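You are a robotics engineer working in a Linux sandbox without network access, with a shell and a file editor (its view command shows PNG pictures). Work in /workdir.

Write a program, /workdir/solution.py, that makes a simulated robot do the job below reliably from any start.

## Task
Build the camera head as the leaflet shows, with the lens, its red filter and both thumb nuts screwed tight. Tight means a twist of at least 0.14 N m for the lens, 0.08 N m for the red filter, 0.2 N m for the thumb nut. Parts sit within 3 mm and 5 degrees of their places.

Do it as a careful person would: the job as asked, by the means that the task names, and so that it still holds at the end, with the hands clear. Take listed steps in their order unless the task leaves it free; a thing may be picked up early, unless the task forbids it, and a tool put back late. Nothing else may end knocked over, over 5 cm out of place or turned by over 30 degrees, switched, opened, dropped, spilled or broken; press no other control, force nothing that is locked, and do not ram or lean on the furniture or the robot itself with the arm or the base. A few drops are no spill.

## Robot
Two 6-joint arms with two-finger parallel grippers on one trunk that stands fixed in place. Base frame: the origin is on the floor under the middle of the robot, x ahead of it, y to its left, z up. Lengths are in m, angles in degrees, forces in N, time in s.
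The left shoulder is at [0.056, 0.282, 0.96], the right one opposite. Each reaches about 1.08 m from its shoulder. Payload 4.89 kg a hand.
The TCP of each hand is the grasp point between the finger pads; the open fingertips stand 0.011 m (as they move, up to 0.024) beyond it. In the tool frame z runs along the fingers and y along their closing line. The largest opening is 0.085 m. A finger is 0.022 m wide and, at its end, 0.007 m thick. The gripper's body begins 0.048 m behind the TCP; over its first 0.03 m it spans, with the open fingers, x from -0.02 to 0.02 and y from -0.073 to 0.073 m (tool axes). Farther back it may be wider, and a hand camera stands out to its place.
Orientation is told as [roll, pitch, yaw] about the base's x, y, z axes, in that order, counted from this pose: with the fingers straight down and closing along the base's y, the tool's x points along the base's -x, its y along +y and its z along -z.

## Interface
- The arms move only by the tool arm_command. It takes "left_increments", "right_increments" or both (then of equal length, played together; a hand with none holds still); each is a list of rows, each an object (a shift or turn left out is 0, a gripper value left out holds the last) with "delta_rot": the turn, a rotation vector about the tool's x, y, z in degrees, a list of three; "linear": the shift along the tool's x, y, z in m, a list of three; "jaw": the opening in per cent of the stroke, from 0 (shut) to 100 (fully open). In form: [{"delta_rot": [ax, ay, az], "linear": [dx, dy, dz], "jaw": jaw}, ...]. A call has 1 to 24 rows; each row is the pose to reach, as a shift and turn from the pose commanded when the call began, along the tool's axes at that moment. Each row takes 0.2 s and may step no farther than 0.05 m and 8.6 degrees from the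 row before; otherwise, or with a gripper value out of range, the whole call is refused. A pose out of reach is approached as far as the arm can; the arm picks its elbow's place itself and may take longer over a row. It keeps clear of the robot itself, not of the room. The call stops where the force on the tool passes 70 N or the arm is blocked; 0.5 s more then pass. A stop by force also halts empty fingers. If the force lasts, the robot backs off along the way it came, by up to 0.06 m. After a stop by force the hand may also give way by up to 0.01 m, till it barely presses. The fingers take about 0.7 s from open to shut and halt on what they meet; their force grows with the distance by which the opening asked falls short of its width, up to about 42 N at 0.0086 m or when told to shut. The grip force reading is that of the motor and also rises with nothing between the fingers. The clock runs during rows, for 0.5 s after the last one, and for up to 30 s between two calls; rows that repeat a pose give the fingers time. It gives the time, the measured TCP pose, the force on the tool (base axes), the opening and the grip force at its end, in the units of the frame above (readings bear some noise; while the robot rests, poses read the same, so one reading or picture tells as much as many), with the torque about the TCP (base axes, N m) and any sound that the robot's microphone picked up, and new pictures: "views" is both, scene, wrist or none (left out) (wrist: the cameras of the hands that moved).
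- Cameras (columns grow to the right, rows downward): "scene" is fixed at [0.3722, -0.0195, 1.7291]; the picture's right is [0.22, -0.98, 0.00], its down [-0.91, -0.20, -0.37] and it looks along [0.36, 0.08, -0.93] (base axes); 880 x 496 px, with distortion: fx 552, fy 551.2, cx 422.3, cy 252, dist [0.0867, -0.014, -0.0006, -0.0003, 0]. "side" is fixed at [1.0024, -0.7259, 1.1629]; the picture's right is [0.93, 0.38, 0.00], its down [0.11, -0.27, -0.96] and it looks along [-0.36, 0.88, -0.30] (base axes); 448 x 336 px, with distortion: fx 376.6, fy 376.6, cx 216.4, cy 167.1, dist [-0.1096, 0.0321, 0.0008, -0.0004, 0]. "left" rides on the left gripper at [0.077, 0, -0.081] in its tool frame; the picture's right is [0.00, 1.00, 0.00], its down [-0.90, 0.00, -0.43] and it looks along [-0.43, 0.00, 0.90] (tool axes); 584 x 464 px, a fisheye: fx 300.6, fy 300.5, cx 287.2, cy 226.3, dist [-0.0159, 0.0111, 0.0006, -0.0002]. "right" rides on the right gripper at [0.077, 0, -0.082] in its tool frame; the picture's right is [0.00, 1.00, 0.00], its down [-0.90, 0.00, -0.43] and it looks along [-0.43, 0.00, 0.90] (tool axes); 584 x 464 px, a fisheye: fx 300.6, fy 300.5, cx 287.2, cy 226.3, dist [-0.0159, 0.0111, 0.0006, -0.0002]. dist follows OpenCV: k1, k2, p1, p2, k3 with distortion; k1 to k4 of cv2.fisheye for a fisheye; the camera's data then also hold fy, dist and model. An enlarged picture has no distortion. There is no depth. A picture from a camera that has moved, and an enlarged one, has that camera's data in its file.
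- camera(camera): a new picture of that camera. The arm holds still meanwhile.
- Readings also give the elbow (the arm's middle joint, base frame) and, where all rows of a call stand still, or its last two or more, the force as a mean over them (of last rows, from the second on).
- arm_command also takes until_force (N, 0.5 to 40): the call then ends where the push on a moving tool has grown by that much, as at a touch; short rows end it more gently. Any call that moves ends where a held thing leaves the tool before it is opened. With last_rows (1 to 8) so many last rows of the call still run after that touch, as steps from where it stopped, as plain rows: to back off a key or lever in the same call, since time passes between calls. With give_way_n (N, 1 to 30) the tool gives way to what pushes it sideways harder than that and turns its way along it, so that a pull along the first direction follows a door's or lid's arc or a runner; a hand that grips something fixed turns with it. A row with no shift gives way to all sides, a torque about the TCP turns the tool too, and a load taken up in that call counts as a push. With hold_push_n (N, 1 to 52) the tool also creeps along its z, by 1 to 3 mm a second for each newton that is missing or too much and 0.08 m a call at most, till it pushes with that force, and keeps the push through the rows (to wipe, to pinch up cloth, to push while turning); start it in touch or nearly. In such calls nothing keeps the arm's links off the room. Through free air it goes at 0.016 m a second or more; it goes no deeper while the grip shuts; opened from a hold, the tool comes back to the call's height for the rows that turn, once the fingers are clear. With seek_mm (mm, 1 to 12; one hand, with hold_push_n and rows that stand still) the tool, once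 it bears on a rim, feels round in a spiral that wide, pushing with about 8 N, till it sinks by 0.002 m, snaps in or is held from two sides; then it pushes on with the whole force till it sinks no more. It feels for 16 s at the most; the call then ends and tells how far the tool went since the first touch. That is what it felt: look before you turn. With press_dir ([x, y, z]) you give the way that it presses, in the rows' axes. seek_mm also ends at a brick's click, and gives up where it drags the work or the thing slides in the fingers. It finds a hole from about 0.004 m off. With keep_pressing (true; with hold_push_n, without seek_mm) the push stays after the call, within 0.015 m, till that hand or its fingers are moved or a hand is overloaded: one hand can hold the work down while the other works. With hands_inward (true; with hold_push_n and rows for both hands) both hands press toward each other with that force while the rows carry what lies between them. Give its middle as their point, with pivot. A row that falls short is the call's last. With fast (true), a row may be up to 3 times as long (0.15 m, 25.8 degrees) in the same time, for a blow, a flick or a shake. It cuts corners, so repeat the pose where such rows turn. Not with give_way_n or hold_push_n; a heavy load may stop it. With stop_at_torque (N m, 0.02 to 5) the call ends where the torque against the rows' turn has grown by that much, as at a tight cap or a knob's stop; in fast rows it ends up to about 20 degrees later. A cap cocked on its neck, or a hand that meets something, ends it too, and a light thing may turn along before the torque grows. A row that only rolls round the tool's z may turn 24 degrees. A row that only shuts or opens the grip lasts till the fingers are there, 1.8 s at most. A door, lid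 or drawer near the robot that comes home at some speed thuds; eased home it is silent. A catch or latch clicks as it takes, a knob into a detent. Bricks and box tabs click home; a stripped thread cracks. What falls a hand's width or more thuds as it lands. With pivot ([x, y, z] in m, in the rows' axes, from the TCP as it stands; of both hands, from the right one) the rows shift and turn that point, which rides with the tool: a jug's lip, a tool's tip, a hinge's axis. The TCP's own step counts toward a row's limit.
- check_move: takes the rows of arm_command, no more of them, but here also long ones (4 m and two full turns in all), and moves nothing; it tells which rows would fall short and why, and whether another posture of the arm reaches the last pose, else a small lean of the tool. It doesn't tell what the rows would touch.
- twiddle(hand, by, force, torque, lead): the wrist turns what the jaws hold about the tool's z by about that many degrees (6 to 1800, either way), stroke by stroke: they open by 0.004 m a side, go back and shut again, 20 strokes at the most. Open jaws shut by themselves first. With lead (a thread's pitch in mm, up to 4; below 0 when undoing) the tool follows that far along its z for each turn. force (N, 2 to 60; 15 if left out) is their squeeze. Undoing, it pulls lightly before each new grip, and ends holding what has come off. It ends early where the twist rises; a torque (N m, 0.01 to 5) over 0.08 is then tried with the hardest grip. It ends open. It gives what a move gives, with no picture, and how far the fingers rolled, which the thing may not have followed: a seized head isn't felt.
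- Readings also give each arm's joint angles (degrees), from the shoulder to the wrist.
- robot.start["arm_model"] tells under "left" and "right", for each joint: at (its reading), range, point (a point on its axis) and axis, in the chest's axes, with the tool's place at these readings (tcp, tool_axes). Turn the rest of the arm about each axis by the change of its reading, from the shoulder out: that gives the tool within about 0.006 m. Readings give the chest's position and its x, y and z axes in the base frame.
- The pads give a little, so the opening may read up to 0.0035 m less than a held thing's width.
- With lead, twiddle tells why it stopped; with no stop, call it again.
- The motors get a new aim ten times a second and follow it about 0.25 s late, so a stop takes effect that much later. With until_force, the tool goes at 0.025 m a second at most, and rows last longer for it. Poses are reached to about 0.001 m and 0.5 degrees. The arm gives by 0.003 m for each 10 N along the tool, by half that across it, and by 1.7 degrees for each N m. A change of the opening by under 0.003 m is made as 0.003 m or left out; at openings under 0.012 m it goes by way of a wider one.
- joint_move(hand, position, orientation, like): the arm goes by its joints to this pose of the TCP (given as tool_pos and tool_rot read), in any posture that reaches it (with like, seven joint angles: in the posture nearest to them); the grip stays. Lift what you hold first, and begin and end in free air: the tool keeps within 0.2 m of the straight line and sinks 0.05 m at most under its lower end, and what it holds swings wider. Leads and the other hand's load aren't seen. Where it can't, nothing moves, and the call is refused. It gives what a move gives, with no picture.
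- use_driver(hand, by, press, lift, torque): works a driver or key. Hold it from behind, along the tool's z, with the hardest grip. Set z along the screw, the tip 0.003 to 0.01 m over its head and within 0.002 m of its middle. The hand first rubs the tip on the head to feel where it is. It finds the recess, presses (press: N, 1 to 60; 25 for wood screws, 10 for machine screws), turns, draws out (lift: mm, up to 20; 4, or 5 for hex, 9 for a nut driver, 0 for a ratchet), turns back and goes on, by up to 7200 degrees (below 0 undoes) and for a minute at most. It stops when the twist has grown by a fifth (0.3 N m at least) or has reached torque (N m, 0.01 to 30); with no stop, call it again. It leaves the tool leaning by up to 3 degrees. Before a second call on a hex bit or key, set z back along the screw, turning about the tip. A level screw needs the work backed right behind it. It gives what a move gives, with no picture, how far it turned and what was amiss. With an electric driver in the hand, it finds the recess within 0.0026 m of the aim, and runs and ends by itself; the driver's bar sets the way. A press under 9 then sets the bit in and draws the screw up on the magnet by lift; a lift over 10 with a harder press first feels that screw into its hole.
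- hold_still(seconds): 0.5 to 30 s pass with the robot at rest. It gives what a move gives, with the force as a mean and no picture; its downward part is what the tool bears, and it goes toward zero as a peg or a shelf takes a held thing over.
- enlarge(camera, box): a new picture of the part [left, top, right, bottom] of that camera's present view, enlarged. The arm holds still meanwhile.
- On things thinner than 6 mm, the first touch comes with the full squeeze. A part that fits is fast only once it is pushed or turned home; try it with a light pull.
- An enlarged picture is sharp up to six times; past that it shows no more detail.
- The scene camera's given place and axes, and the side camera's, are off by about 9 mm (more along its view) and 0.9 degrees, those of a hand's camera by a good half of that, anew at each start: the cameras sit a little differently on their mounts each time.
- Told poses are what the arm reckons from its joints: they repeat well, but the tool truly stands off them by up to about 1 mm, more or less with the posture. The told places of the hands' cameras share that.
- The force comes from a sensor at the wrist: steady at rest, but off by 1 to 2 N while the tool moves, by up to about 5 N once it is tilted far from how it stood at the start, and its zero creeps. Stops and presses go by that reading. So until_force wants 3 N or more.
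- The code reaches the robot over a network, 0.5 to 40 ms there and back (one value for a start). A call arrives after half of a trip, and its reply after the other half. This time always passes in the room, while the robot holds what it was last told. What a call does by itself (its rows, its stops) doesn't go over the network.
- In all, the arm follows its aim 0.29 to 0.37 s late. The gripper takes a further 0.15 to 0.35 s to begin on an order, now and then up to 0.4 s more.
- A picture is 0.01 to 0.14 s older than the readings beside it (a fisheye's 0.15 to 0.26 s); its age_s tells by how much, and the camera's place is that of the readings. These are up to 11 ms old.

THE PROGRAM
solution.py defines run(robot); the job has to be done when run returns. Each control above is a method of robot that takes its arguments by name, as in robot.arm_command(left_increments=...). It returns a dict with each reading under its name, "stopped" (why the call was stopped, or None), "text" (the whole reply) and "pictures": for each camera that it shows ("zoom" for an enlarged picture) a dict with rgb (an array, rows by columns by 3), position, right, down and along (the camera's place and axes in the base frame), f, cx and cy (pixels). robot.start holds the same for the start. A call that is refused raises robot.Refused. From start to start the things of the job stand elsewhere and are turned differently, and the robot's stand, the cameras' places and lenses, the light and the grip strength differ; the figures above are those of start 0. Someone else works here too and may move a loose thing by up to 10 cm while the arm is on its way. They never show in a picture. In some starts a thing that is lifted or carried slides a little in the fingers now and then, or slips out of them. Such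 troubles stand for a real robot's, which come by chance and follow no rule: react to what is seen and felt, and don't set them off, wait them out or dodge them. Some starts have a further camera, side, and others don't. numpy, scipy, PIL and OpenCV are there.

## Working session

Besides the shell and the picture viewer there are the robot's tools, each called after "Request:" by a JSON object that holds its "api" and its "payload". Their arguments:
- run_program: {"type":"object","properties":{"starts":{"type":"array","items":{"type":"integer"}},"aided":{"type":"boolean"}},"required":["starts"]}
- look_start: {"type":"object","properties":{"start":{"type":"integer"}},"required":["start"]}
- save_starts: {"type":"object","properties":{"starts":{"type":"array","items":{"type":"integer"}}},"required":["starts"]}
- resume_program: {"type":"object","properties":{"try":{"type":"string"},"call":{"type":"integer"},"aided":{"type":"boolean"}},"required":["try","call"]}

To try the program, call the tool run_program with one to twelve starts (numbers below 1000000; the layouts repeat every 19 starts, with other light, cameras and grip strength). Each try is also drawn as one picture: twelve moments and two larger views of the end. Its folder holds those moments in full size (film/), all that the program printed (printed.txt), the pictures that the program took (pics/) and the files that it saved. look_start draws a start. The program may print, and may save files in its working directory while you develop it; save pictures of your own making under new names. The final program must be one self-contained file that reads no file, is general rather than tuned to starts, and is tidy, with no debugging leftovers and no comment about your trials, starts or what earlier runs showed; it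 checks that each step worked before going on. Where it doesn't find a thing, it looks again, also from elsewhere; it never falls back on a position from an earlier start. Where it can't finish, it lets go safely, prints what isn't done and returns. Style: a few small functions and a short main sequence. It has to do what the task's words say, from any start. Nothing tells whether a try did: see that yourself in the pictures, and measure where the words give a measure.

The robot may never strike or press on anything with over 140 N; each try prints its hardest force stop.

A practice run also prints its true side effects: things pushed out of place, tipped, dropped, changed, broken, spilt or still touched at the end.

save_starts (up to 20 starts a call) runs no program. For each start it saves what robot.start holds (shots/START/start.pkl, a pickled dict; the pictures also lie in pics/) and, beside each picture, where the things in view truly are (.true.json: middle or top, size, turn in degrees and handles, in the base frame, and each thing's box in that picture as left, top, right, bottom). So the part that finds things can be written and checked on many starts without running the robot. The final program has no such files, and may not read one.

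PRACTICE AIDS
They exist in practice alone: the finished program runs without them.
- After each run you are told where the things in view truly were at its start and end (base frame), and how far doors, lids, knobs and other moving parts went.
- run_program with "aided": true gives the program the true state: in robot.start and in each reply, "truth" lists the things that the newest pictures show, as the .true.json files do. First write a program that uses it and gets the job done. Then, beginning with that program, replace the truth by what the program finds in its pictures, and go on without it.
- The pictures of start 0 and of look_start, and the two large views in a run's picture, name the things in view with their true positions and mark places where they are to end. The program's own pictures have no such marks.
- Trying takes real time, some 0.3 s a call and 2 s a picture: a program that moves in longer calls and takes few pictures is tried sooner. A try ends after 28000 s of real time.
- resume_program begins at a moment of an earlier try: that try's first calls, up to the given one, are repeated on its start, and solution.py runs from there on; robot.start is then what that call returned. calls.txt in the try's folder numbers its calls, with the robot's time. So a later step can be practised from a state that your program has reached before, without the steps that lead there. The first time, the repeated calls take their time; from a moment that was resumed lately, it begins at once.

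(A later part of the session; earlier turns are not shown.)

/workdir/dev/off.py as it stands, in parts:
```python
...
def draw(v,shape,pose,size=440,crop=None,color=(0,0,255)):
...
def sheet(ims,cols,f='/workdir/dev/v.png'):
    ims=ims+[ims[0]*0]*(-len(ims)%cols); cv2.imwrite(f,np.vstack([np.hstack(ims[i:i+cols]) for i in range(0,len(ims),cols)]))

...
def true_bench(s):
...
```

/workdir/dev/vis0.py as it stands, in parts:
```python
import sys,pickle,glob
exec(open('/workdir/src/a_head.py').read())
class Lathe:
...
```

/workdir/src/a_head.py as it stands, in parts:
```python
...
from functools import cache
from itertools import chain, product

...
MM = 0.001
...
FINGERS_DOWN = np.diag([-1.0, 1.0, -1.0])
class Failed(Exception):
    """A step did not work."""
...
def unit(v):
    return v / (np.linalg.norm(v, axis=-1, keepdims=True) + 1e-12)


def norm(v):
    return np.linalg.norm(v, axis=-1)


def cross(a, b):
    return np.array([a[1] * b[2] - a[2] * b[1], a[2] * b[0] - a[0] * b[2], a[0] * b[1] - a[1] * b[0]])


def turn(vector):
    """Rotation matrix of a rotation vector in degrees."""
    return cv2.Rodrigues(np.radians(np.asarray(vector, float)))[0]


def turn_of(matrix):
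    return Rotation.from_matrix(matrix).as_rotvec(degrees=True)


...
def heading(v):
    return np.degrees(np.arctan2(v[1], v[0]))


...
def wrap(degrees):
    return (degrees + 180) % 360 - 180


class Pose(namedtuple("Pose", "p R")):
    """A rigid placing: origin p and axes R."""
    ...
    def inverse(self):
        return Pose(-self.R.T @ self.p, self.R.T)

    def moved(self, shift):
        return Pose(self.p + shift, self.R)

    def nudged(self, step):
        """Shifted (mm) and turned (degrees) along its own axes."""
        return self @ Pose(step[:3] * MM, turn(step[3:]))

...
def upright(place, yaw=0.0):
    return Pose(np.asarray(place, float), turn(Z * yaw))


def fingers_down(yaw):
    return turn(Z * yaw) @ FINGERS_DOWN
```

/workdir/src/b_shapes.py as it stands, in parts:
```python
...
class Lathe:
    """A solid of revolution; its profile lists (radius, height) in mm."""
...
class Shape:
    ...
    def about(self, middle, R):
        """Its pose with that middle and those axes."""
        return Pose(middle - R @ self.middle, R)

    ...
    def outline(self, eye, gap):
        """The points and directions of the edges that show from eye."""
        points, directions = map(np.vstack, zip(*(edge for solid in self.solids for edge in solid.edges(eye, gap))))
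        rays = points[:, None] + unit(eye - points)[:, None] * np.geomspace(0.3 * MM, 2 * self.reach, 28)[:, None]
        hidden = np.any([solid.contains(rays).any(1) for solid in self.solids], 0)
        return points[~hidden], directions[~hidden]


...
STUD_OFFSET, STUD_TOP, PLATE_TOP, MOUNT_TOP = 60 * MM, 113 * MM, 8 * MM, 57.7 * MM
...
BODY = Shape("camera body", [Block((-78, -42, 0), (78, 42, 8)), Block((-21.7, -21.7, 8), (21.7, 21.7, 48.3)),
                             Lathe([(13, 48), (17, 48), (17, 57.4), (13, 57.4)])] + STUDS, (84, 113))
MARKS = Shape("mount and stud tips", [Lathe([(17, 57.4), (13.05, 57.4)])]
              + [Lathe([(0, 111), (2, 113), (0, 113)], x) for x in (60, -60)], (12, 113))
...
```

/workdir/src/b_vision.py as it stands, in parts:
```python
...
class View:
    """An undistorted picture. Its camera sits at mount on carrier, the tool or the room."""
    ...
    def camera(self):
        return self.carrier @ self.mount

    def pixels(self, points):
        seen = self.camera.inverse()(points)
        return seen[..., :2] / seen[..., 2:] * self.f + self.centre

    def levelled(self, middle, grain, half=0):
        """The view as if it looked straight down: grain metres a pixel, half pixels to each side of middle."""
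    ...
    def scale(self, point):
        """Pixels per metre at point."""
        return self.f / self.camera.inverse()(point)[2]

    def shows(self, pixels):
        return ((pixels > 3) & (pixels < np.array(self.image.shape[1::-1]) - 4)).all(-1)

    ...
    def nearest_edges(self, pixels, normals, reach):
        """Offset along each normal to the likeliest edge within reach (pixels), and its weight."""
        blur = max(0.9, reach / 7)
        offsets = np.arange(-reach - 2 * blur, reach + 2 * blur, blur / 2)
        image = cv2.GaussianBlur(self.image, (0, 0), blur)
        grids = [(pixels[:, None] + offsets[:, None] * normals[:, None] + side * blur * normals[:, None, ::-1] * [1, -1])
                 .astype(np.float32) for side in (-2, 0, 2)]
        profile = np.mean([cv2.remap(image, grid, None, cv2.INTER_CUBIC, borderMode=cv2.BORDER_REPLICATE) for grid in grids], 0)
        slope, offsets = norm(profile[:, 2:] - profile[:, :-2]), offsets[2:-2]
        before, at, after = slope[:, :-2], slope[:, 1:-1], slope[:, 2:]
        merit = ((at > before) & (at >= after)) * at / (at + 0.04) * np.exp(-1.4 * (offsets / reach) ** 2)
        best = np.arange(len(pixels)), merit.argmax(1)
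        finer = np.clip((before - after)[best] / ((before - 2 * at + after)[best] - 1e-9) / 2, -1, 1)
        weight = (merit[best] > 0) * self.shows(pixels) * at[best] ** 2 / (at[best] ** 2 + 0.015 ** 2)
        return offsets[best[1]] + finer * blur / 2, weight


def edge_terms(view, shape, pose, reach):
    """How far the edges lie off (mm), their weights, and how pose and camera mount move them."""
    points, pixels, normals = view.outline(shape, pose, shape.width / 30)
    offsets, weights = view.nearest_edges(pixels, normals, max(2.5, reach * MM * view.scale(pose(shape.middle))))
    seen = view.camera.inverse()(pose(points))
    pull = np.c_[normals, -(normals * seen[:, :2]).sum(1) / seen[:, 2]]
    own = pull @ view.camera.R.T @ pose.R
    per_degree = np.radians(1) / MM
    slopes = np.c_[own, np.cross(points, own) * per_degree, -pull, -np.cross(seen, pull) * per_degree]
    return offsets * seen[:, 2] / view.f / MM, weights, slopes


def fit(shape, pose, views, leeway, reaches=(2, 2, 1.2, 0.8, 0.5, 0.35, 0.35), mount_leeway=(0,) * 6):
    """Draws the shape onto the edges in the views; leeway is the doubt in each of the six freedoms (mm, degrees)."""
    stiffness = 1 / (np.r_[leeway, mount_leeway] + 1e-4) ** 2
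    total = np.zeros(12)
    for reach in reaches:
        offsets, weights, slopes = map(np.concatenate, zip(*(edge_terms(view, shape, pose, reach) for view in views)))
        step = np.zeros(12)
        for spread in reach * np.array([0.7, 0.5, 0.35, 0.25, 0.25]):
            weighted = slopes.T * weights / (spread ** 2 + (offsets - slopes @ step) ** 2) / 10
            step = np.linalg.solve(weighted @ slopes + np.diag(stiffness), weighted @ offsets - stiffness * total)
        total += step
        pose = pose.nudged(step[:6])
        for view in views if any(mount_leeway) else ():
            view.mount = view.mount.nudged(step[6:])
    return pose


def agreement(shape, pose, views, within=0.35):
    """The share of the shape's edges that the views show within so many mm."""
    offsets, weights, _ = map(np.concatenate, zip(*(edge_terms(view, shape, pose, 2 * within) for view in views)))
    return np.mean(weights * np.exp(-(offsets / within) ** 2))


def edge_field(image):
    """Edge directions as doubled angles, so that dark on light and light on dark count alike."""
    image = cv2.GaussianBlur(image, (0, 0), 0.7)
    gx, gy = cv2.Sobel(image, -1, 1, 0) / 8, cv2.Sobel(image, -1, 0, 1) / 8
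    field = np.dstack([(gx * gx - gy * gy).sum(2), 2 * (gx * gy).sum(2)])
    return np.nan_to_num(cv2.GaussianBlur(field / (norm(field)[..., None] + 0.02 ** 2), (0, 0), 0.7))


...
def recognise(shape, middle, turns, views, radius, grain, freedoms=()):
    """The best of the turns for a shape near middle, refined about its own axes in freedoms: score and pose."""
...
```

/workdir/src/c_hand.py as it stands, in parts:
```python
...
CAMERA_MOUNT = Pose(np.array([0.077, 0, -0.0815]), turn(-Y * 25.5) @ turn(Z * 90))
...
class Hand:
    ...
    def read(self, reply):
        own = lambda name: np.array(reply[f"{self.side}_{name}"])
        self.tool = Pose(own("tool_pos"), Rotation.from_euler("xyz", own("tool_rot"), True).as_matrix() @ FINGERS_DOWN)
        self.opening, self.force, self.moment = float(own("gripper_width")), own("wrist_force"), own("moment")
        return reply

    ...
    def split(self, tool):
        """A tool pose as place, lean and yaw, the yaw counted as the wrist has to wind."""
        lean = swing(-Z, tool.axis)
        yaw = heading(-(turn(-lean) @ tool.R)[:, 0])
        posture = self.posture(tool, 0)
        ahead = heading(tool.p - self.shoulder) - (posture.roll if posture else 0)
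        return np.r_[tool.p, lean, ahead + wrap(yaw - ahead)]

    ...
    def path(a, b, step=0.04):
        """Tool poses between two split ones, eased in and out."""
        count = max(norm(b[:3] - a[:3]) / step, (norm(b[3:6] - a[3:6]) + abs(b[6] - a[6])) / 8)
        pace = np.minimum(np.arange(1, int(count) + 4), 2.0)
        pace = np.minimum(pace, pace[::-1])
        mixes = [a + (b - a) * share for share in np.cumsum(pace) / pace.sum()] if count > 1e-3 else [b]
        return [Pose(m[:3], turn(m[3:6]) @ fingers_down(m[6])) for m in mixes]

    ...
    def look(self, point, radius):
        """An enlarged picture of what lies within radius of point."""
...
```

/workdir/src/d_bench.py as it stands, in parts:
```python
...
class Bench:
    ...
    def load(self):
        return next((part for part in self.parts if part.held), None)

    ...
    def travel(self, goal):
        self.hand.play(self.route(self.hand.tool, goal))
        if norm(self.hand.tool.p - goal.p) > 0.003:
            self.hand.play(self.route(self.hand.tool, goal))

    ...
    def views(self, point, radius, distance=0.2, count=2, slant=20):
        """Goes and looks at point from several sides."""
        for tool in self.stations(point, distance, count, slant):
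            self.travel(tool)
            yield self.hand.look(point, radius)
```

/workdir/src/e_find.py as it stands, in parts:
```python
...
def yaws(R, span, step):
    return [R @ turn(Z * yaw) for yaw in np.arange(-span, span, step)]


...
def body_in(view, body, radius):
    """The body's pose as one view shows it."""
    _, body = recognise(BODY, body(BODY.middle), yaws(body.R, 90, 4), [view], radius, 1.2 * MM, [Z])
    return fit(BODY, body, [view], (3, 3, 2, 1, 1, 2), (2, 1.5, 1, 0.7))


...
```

```bash
cd /workdir; cat >> dev/off.py <<'E'
np.set_printoptions(suppress=True,linewidth=200,precision=2)
def run_views(d):
    V=pickle.load(open(d+'/views.pkl','rb')); fs=[f for f in sorted(glob.glob(d+'/pics/*_zoom.png'),key=lambda f:int(os.path.basename(f).split('_')[0]))]
    fs=[f for f in fs if cv2.imread(f).shape[1]!=880]
    out=[]
    for r,f in zip(V,fs):
        v=View(np.sqrt(cv2.imread(f)[...,::-1].astype(np.float32)/255),r['f'],r['centre'],Pose(*r['carrier']),Pose(*r['mount'])); v.by=r['by']; v.point=r['point']; v.radius=r['radius']; v.file=f; out.append(v)
    return out
def text(pose): return f"{pose.p*1000} axis {np.degrees(pose.axis)} yaw {heading(pose.R[:,0]):.2f}"
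E
cat > dev/t5.py <<'E'
exec(open('/workdir/dev/off.py').read())
ims=[]
for d in sys.argv[1:]:
    V=run_views(d); st=pickle.load(open(d+'/state0.pkl','rb')); body=Pose(*st['body'])
    wide=V[0:16:4]; fine=[v for i,v in enumerate(V[:16]) if i%4]; sightings=[]
    for view in wide:
        seen=body_in(view,body,0.05); body = seen if seen.R[:, 0] @ body.R[:, 0] > 0 else seen @ upright((0, 0, 0), 180)
        sightings.append(view.pixels(body(BODY.hull[::20]))); print(text(body),agreement(BODY,body,[view],0.7)); ims.append(draw(view,BODY,body,330))
    body = upright(body.p, heading(body.R[:, 0]))
    def misfit(change):
        for view in wide + fine:
            view.mount = CAMERA_MOUNT.nudged(change[6:])
        errors = [view.pixels(body.nudged(change[:6])(BODY.hull[::20])) - seen for view, seen in zip(wide, sightings)]
        return np.r_[np.ravel(errors) / 10, change / (10, 10, 3, 0.05, 0.05, 3, 6, 6, 6, 1, 1, 1)]
    change = least_squares(misfit, np.zeros(12), loss="soft_l1", f_scale=0.3).x
    print(change,np.std(misfit(change)[:-12])*10)
    body = fit(MARKS, body.nudged(change[:6]), fine, (1, 1, 3, 0.3, 0.3, 1), (1, 1, 0.7, 0.5, 0.35, 0.25), (2, 2, 3, 0.5, 0.5, 0.5))
    m=CAMERA_MOUNT.inverse()@fine[0].mount; print('mount',np.r_[m.p*1000,turn_of(m.R)],text(body),agreement(MARKS,body,fine,.25),[round(agreement(MARKS,body,[v],.25),2) for v in fine])
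    ims+=[draw(v,MARKS,body,330) for v in fine[:6]+fine[9:11]]
sheet(ims,6)
E
python3 dev/t5.py runs/009_start39 runs/009_start46
```

```text
[473.64 -33.57 756.27] axis [ 0.12 -0.19 57.3 ] yaw -90.50 0.7054315545194149
[479.18 -26.7  756.86] axis [-0.09  0.14 57.3 ] yaw -90.50 0.687875306431075
[479.21 -40.55 756.76] axis [ 0.29 -0.12 57.29] yaw -90.64 0.6510603584455023
[472.33 -34.8  753.94] axis [-0.32 -0.13 57.29] yaw -90.32 0.5686689199270523
[-1.22  8.73 -1.11 -0.   -0.   -0.22 -2.87  2.99  7.17  0.04 -0.15 -0.04] 0.392592928567527
mount [-2.99  1.75  7.31 -0.21 -0.42  0.74] [481.06 -33.17 751.18] axis [ 0.01 -0.08 57.3 ] yaw -91.39 0.21880172578141066 [np.float64(0.07), np.float64(0.04), np.float64(0.63), np.float64(0.03), np.float64(0.07), np.float64(0.58), np.float64(0.06), np.float64(0.03), np.float64(0.71), np.float64(0.02), np.float64(0.04), np.float64(0.33)]
[648.79 -24.12 757.7 ] axis [-0.63  0.11 57.29] yaw -42.24 0.7431804666236009
[656.22 -15.33 756.97] axis [-0.33  0.8  57.29] yaw -42.21 0.7141630133240137
[655.56 -33.66 757.71] axis [-0.1  -0.27 57.3 ] yaw -42.24 0.7823440735268767
[645.65 -25.83 755.54] axis [ 0.48  0.44 57.29] yaw -42.18 0.5164579232602887
[ 8.21  9.45 -1.52 -0.   -0.   -0.26 -5.61  4.86  8.77  0.12  0.03  0.29] 0.9115585774126966
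mount [-6.1   6.86  5.95  0.04  0.18  0.18] [658.3  -24.   756.42] axis [-0.04 -0.03 57.3 ] yaw -42.28 0.22203295427759373 [np.float64(0.07), np.float64(0.07), np.float64(0.56), np.float64(0.04), np.float64(0.1), np.float64(0.75), np.float64(0.07), np.float64(0.06), np.float64(0.71), np.float64(0.02), np.float64(0.02), np.float64(0.2)]
```

View /workdir/dev/v.png

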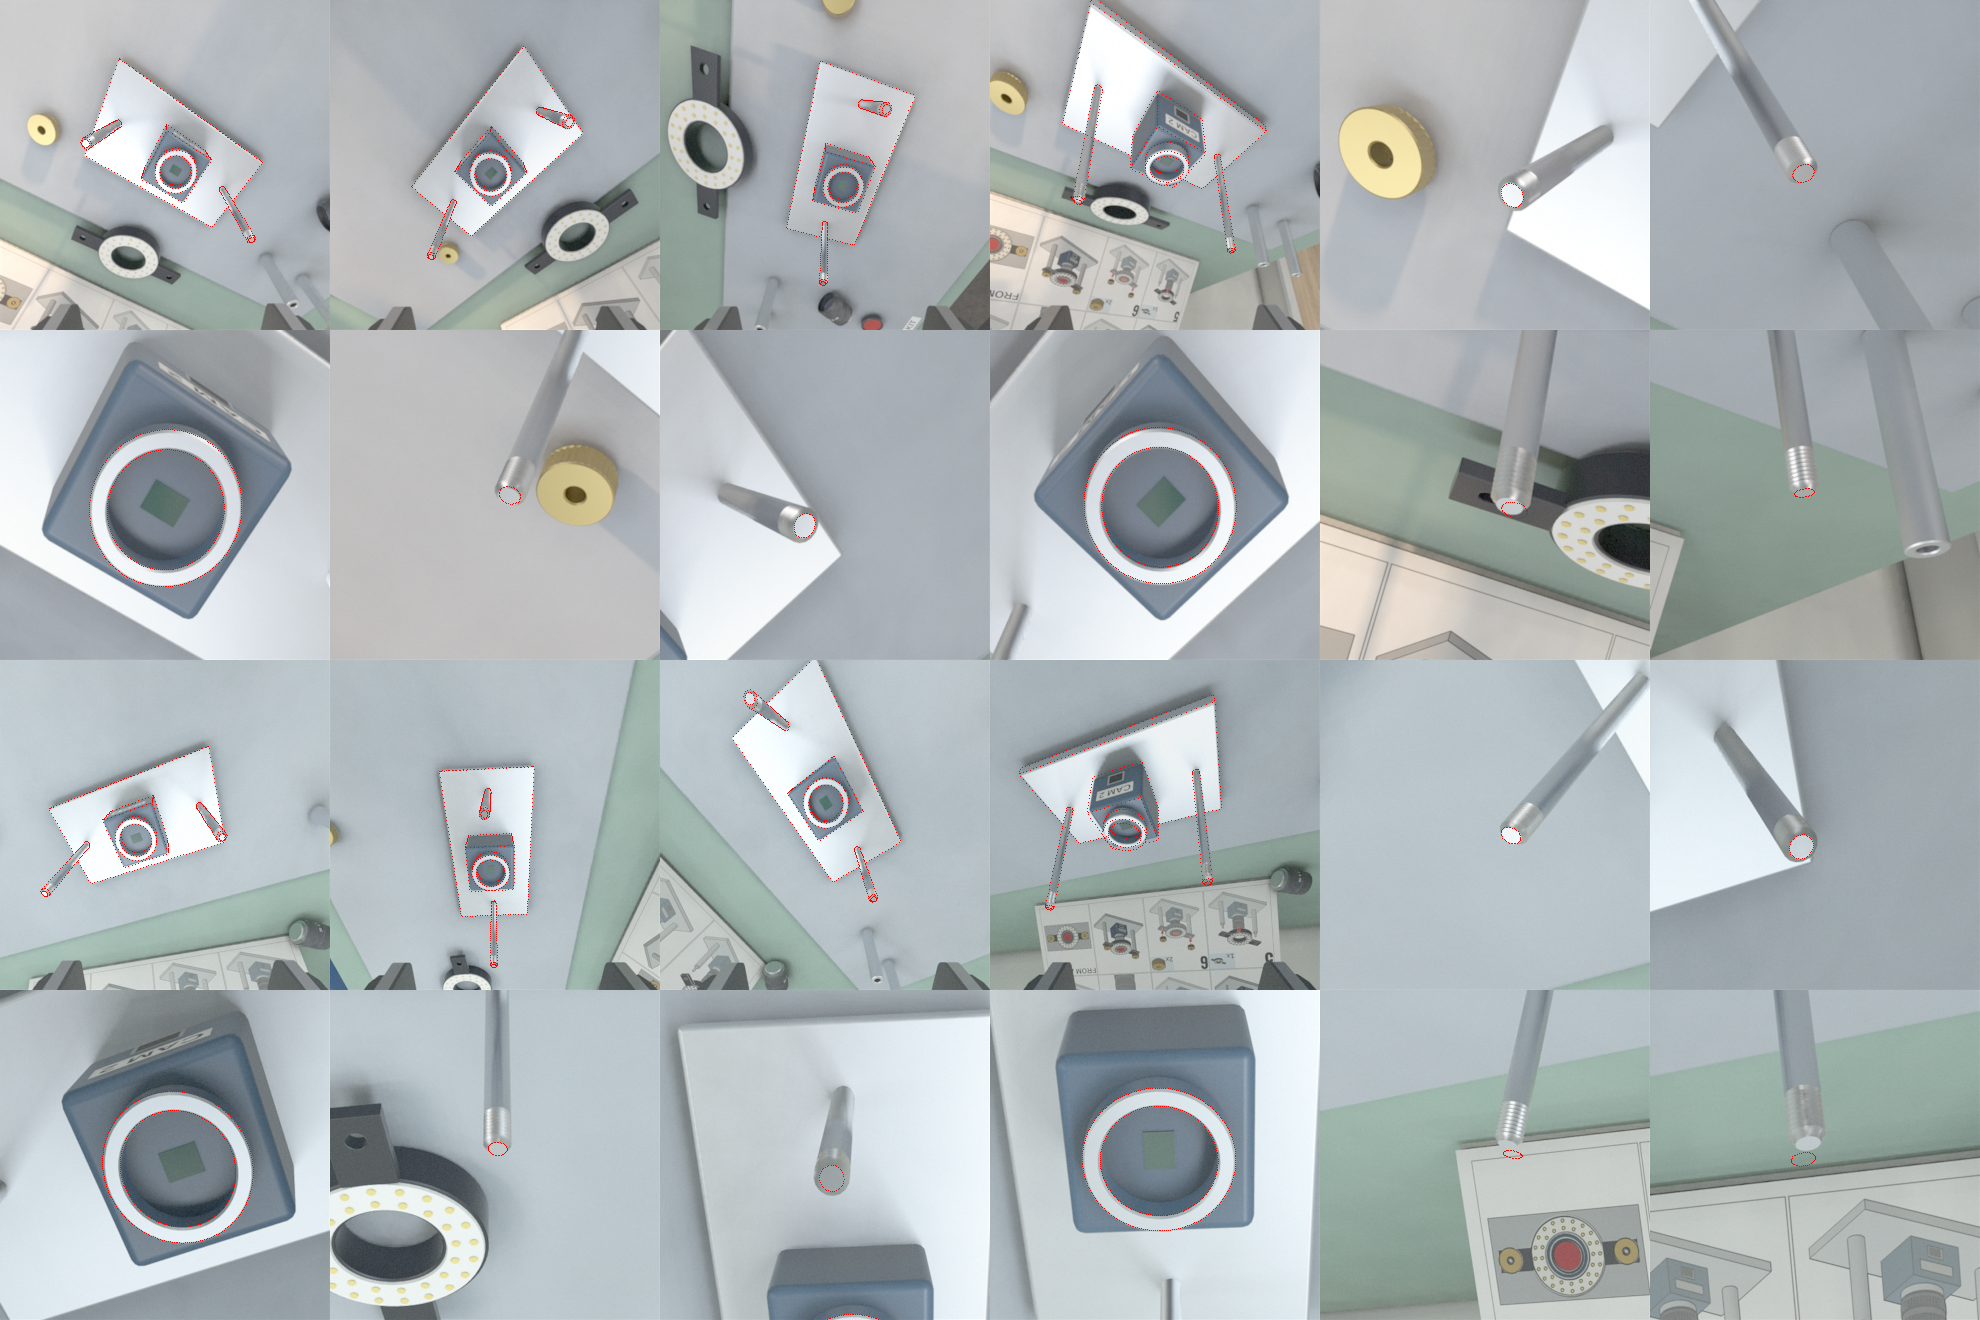

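```bash
cd /workdir; python3 - <<'E'
s=open('src/b_vision.py').read()
a=s.index('def edge_terms'); b=s.index('def edge_field')
s=s[:a]+'''def edge_terms(view, shape, pose, reach):
    """How far the edges in view lie off (mm), their weights, and how a change of pose moves them."""
    points, pixels, normals = view.outline(shape, pose, shape.width / 30)
    offsets, weights = view.nearest_edges(pixels, normals, max(2.5, reach * MM * view.scale(pose(shape.middle))))
    seen = view.camera.inverse()(pose(points))
    pull = np.c_[normals, -(normals * seen[:, :2]).sum(1) / seen[:, 2]] @ view.camera.R.T @ pose.R
    slopes = np.c_[pull, np.cross(points - shape.middle, pull) * np.radians(1) / MM]
    shown = view.shows(pixels)
    return (offsets * seen[:, 2] / view.f / MM)[shown], weights[shown], slopes[shown]


def fit(shape, pose, views, leeway, reaches=(2, 2, 1.2, 0.8, 0.5, 0.35, 0.35)):
    """Draws the shape onto the edges in the views; leeway is the doubt in each of its six freedoms (mm, degrees)."""
    stiffness, total = 1 / (np.array(leeway) + 1e-4) ** 2, np.zeros(6)
    for reach in reaches:
        offsets, weights, slopes = map(np.concatenate, zip(*(edge_terms(view, shape, pose, reach) for view in views)))
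        step = np.zeros(6)
        for spread in reach * np.array([0.7, 0.5, 0.35, 0.25, 0.25]):
            weighted = slopes.T * weights / (spread ** 2 + (offsets - slopes @ step) ** 2) / 10
            step = np.linalg.solve(weighted @ slopes + np.diag(stiffness), weighted @ offsets - stiffness * total)
        total += step
        pose = shape.about(*Pose(pose(shape.middle), pose.R).nudged(step))
    return pose


def agreement(shape, pose, views, within=0.35):
    """The share of the shape's edges that the views show within so many mm."""
    offsets, weights, _ = map(np.concatenate, zip(*(edge_terms(view, shape, pose, 2 * within) for view in views)))
    return weights @ np.exp(-(offsets / within) ** 2) / max(len(weights), 20)


'''+s[b:]
s=s.replace("weight = (merit[best] > 0) * self.shows(pixels) * at","weight = (merit[best] > 0) * at")
open('src/b_vision.py','w').write(s)
s=open('src/b_shapes.py').read()
a=s.index('MARKS ='); b=s.index('LENS =')
s=s[:a]+'''STUD_TIP = Shape("stud tip", [Lathe([(0, -9), (3, -9), (3, -1.5), (2, 0), (0, 0)])], (6, 0))
MOUNT_RIM = Shape("mount rim", [Lathe([(17, -0.3), (13.05, -0.3)])], (34, 0))
MARKS = [(STUD_TIP, np.array([STUD_OFFSET, 0, STUD_TOP])), (STUD_TIP, np.array([-STUD_OFFSET, 0, STUD_TOP])), (MOUNT_RIM, Z * MOUNT_TOP)]
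'''+s[b:]
open('src/b_shapes.py','w').write(s)
E
cat > dev/t5.py <<'E'
exec(open('/workdir/dev/off.py').read())
ims=[]
def body_in(view, body, radius):
    _, body = recognise(BODY, body(BODY.middle), yaws(body.R, 90, 4), [view], radius, 1.2 * MM, [Z])
    return fit(BODY, body, [view], (8, 8, 8, 1, 1, 2), (4,4,3,3,2, 1.5, 1, 0.7))
def spot(view,mark,pose):
    _, pose = recognise(mark, pose.p, [pose.R], [view], 4*MM, 0.2 * MM)
    return fit(mark,pose,[view],(1,1,0,0,0,0),(.4,.3,.25))
for d in sys.argv[1:]:
    V=run_views(d); st=pickle.load(open(d+'/state0.pkl','rb')); body=Pose(*st['body'])
    S=[]
    for k in range(0,16,4):
        view=V[k]
        seen=body_in(view,body,0.05); body = seen if seen.R[:, 0] @ body.R[:, 0] > 0 else seen @ upright((0, 0, 0), 180)
        print(text(body),agreement(BODY,body,[view],0.7)); ims.append(draw(view,BODY,body,240))
        for (mark,at),v in zip(MARKS,V[k+1:k+4]):
            p=spot(v,mark,body@upright(at)); S.append((v,at,v.pixels(p.p),agreement(mark,p,[v],.25),p)); ims.append(draw(v,mark,p,240,1.3))
    body = upright(body.p, heading(body.R[:, 0]))
    def misfit(change):
        E=[]
        for v,at,px,_,p in S:
            v.mount = CAMERA_MOUNT.nudged(change[6:]); P=body.nudged(change[:6])(at)
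            E.append((v.pixels(P)-px)/v.scale(P)/MM)
        return np.r_[np.ravel(E)/0.1, change / (10, 10, 10, 0.2, 0.2, 3, 10, 10, 10, 1, 1, 1)]
    r = least_squares(misfit, np.zeros(12), loss="soft_l1"); change=r.x
    print(change,text(body.nudged(change[:6]))); print(misfit(change)[:-12]*.1); print(np.array([s[3] for s in S])); print('sd',np.sqrt(np.diag(np.linalg.inv(r.jac.T@r.jac))))
sheet(ims,8)
E
python3 dev/t5.py runs/009_start39 runs/009_start46
```

```text
[473.67 -33.56 756.62] axis [ 0.05 -0.21 57.3 ] yaw -90.51 0.7131860235244751
[479.16 -26.7  756.89] axis [-0.08  0.14 57.3 ] yaw -90.50 0.6856873687682504
[479.2  -40.55 756.75] axis [ 0.32 -0.11 57.29] yaw -90.67 0.6512247980901532
[473.23 -34.7  752.11] axis [-1.05 -0.29 57.29] yaw -90.27 0.6233684665109867
[-1.23  7.98 -2.57  0.05 -0.03 -0.43 -3.02  0.51  9.05 -0.25 -0.2   0.09] [481.21 -33.51 749.54] axis [-0.05  0.04 57.3 ] yaw -90.70
[-0.27  0.19 -0.02  0.27 -0.11  0.22 -0.03 -0.1   0.04 -0.11 -0.08 -0.02  0.02 -0.03  0.15 -0.02  0.09 -0.02  0.07 -0.04 -0.1  -0.05  0.13  0.05]
[0.8  0.58 0.74 0.66 0.85 0.71 0.79 0.59 0.87 0.72 0.61 0.72]
sd [0.18 0.18 0.2  0.1  0.1  0.3  0.55 0.41 0.22 0.11 0.22 0.22]
[648.79 -24.14 757.85] axis [-0.65  0.11 57.29] yaw -42.24 0.7420336289881194
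[656.22 -15.33 756.96] axis [-0.33  0.8  57.29] yaw -42.20 0.7113744160412199
[655.56 -33.66 757.72] axis [-0.1  -0.27 57.3 ] yaw -42.25 0.7864007555424936
[647.36 -24.58 752.12] axis [-1.24 -0.33 57.28] yaw -42.71 0.6362119998491714
[ 7.56  7.77 -2.34  0.04  0.02  0.3  -5.9   2.95 11.46  0.04  0.07  0.27] [658.19 -24.   749.78] axis [-0.01 -0.05 57.3 ] yaw -42.41
[-0.1  -0.04  0.02  0.02 -0.12 -0.    0.05 -0.03  0.03  0.01  0.04 -0.03 -0.02  0.02  0.04  0.06  0.1   0.03  0.02 -0.03 -0.03 -0.07 -0.06  0.07]
[0.77 0.8  0.7  0.68 0.76 0.89 0.81 0.74 0.81 0.61 0.62 0.68]
sd [0.16 0.19 0.2  0.09 0.09 0.22 0.38 0.31 0.19 0.09 0.16 0.17]
```

View /workdir/dev/v.png

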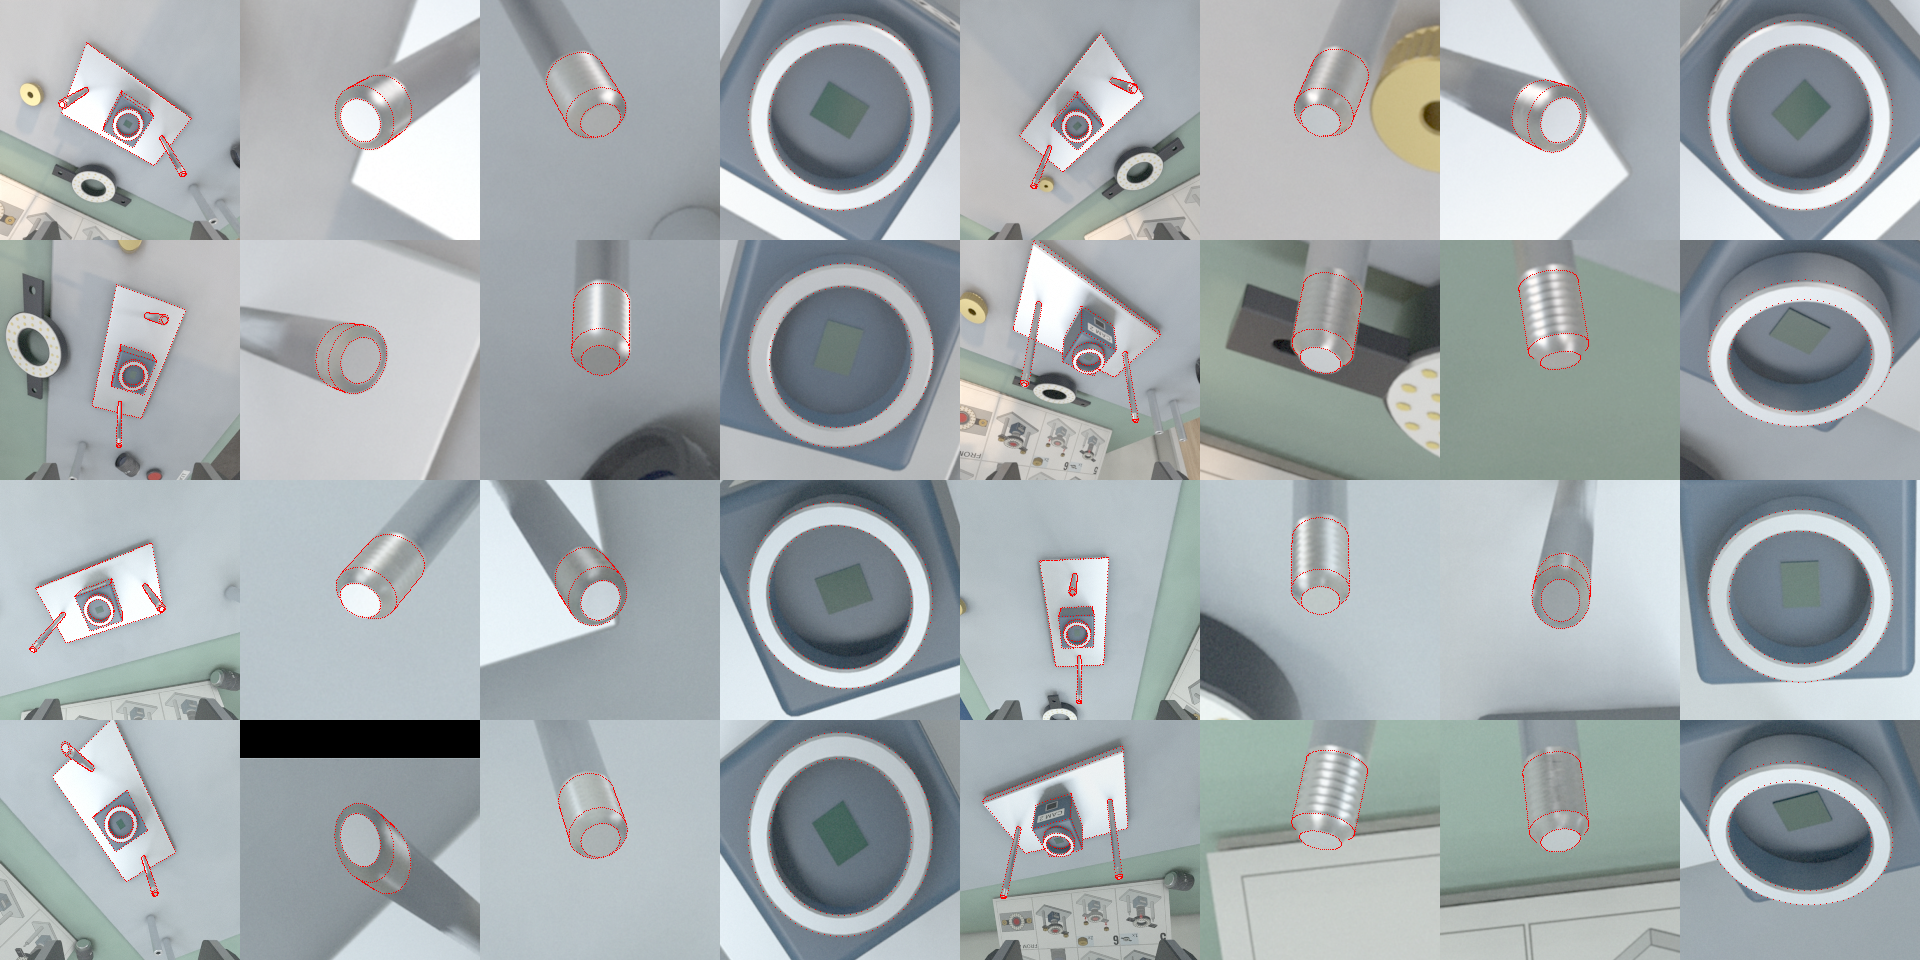

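```bash
cd /workdir; cat > dev/t6.py <<'E'
exec(open('/workdir/dev/off.py').read())
b=true_bench(8); body=b.body; az=heading(body.p-b.hand.shoulder)-12
def far(P,roll,tilt,d,off=10):
    R=turn(Z*(az-roll))@turn(-Y*tilt)@FINGERS_DOWN; return Pose(P-R@turn(-Y*off)@Z*d-R@CAMERA_MOUNT.p,R)
def near(P,roll,h=0.04): return Pose(P+Z*h,fingers_down(az-roll))
A,B,C=[body(m[1]) for m in MARKS]; M=body(Z*.07)
sets={'now':[far(M,0,10,.2),far(M,75,10,.2),far(M,-75,10,.2),far(M,0,40,.2)],
'studs':[far(M,0,10,.2),far(A,75,10,.15),far(B,-75,10,.15),far(M,0,40,.2)],
'now+2':[far(M,0,10,.2),far(M,75,10,.2),far(M,-75,10,.2),far(M,0,40,.2),near(A,-90),near(B,90)],
'2+2':[far(M,0,10,.2),far(M,0,40,.2),near(A,-90),near(B,90)],
'3+2':[far(M,-75,10,.2),far(M,75,10,.2),far(M,0,40,.2),near(A,-90),near(B,90)],
'2+3':[far(M,-75,10,.2),far(M,75,40,.2),near(A,-90),near(A,90),near(B,0)],
'2+4':[far(M,0,10,.2),far(M,0,40,.2),near(A,-90),near(B,-90),near(B,90),near(A,90)]}
for k,T in sets.items():
    def f(c):
        E=[]
        for i,t in enumerate(T):
            cam=t.moved(c[12+3*i:15+3*i]*MM)@CAMERA_MOUNT.nudged(c[6:12])
            for m in MARKS:
                q=cam.inverse()(body.nudged(c[:6])(m[1])); d=norm(t.p-body(m[1]))
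                q0=(t@CAMERA_MOUNT).inverse()(body(m[1]))
                if abs(q0[1]/q0[2])<0.75: E+=list(unit(q)[:2]*norm(q0)/MM/0.06)
        return np.r_[E,c/np.r_[10,10,10,.1,.1,3,8,8,8,.7,.7,.7,[.1]*3*len(T)]]
    n=12+3*len(T); J=np.array([(f(e*1e-3)-f(e*0))/1e-3 for e in np.eye(n)]).T; Cv=np.linalg.inv(J.T@J)
    def g(c):
        m=CAMERA_MOUNT.nudged(c[6:12])@CAMERA_MOUNT.inverse(); return np.r_[m([0,0,.03])*1000,turn_of(m.R)]
    G=np.array([(g(e*1e-3)-g(e*0))/1e-3 for e in np.eye(n)]).T
    print(k,'body',np.sqrt(np.diag(Cv))[:6],'tcp',np.sqrt(np.diag(G@Cv@G.T)))
E
python3 dev/t6.py
```

```text
now body [0.1  0.1  0.28 0.05 0.05 0.15] tcp [0.12 0.11 0.28 0.06 0.06 0.15]
studs body [0.13 0.13 0.3  0.06 0.07 0.11] tcp [0.14 0.22 0.32 0.09 0.07 0.1 ]
now+2 body [0.08 0.08 0.24 0.03 0.03 0.06] tcp [0.08 0.06 0.23 0.04 0.03 0.06]
2+2 body [0.12 0.1  0.25 0.04 0.03 0.08] tcp [0.1  0.09 0.24 0.05 0.04 0.08]
3+2 body [0.08 0.08 0.25 0.04 0.03 0.06] tcp [0.08 0.06 0.23 0.04 0.03 0.06]
2+3 body [0.08 0.08 0.24 0.04 0.03 0.06] tcp [0.08 0.06 0.23 0.03 0.03 0.06]
2+4 body [0.07 0.07 0.22 0.03 0.03 0.05] tcp [0.07 0.06 0.21 0.04 0.03 0.05]
```

```bash
cd /workdir; cat > dev/t7.py <<'E'
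exec(open('/workdir/dev/off.py').read())
def body_in(view, body, radius):
    _, body = recognise(BODY, body(BODY.middle), yaws(body.R, 90, 4), [view], radius, 1.2 * MM, [Z])
    return fit(BODY, body, [view], (8, 8, 8, 1, 1, 2), (4,4,3,3,2, 1.5, 1, 0.7))
def spot(view,mark,pose):
    _, pose = recognise(mark, pose.p, [pose.R], [view], 4*MM, 0.25 * MM)
    return fit(mark,pose,[view],(1,1,0,0,0,0),(.4,.3,.25))
for d in sys.argv[1:]:
    V=run_views(d); st=pickle.load(open(d+'/state0.pkl','rb')); body=Pose(*st['body'])
    for k in range(0,16,4):
        view=V[k]
        seen=body_in(view,body,0.05); body = seen if seen.R[:, 0] @ body.R[:, 0] > 0 else seen @ upright((0, 0, 0), 180)
        print(view.f,[ ((spot(v,mark,body@upright(at)).p-(w:=spot(view,mark,body@upright(at))).p)[:2]*1000,round(float(agreement(mark,w,[view],.25)),2)) for (mark,at),v in zip(MARKS,V[k+1:k+4])])
E
python3 dev/t7.py runs/009_start39 runs/009_start46
```

```text
407.3 [(array([-0.06,  0.27]), 0.6), (array([0.06, 0.42]), 0.27), (array([-0.2 ,  0.21]), 0.78)]
409.1 [(array([ 0.61, -4.09]), 0.33), (array([ 0.1 , -0.02]), 0.67), (array([0.06, 0.19]), 0.75)]
410.8 [(array([-0.13,  0.06]), 0.71), (array([0.19, 0.33]), 0.37), (array([-0.04,  0.05]), 0.63)]
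409.1 [(array([-0.  , -0.02]), 0.5), (array([1.15, 1.13]), 0.21), (array([-0.3 , -0.07]), 0.57)]
407.3 [(array([-0.16,  0.35]), 0.62), (array([-0.07,  0.27]), 0.69), (array([-0.22,  0.42]), 0.69)]
409.1 [(array([ 5.86, -5.39]), 0.37), (array([ 0.09, -0.04]), 0.61), (array([0.19, 0.08]), 0.76)]
409.1 [(array([-0.04, -0.01]), 0.72), (array([-0.17,  0.1 ]), 0.49), (array([-0.08,  0.17]), 0.76)]
407.3 [(array([-0.83,  4.44]), 0.32), (array([0.05, 0.22]), 0.48), (array([-0.31,  0.09]), 0.51)]
```

```bash
cd /workdir; python3 - <<'E'
s=open('src/e_find.py').read()
s=s[:s.index('def body_in')]+'''def body_in(view, body, radius):
    """The body's pose as one view shows it, of its two alike ways round the one nearer to body."""
    _, seen = recognise(BODY, body(BODY.middle), yaws(body.R, 90, 4), [view], radius, 1.2 * MM, [Z])
    seen = fit(BODY, seen, [view], (8, 8, 8, 1, 1, 2), (4, 4, 3, 3, 2, 1.5, 1, 0.7))
    return upright(seen.p, heading(body.R[:, 0]) + wrap(2 * heading(body.R.T @ seen.R[:, 0])) / 2)


def sight_marks(hand, body, marks):
    """Enlarges each of these marks of the body; gives view, place and pixel of those that show well."""
    for mark, place in marks:
        view = hand.look(body(place), 0.02)
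        _, pose = recognise(mark, body(place), [body.R], [view], 4 * MM, 0.2 * MM)
        pose = fit(mark, pose, [view], (1, 1, 0, 0, 0, 0), (0.4, 0.3, 0.25))
        if agreement(mark, pose, [view], 0.25) > 0.45:
            yield view, place, view.pixels(pose.p)


def resect(body, mount, sightings, leeway):
    """The body's pose and the camera's mount that explain the sightings best, and the misfits left (mm)."""
    def misfit(change):
        errors = []
        for view, place, pixel in sightings:
            view.mount, point = mount.nudged(change[6:]), body.nudged(change[:6])(place)
            errors += list((view.pixels(point) - pixel) / view.scale(point) / MM)
        return np.r_[errors, 0.1 * change / (np.array(leeway) + 1e-3)]

    result = least_squares(misfit, np.zeros(12), loss="soft_l1", f_scale=0.1)
    return body.nudged(result.x[:6]), mount.nudged(result.x[6:]), abs(result.fun[:-12])


def calibrate(bench):
    """Finds how the camera sits on the hand, and the body's pose, from views of the body from far and near."""
    hand, body, sightings = bench.hand, bench.body, []
    leeway = (10, 10, 10, 0.1, 0.1, 3, 10, 10, 10, 1, 1, 1)
    for count, slant in ((2, 20), (1, 50)):
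        for view in bench.views(body(Z * 0.07), 0.11, 0.2, count, slant):
            body = body_in(view, body, 0.12)
            sightings += sight_marks(hand, body, MARKS)
    body, hand.mount, _ = resect(body, CAMERA_MOUNT, sightings, leeway)
    bench.body = body
    for (_, stud), roll in zip(MARKS, (90, -90)):
        bench.travel(bench.above(body(stud + Z * 0.04), roll))
        sightings += sight_marks(hand, body, MARKS)
    bench.body, hand.mount, misfits = resect(body, CAMERA_MOUNT, sightings, leeway)
    if len(sightings) < 9 or np.median(misfits) > 0.2:
        raise Failed("the views of the camera body disagree")
'''
open('src/e_find.py','w').write(s)
s=open('src/a_head.py').read()
s=s.replace("from itertools import chain, product","from itertools import product")
open('src/a_head.py','w').write(s)
E
cat > dev/t8.py <<'E'
exec(open('/workdir/dev/off.py').read())
ims=[]
for d in sys.argv[1:]:
    V=run_views(d)
    for v in V[16:22]:
        f=v.levelled(v.point,0.001,165); ims.append((np.nan_to_num(f.image[...,::-1])*255).astype(np.uint8))
    ims+=[cv2.resize((v.image[...,::-1]*255).astype(np.uint8),(331,331),interpolation=cv2.INTER_AREA) for v in V[22:34]]
sheet(ims,6)
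E
python3 dev/t8.py runs/009_start39 runs/009_start46
```

```text
(no output)
```

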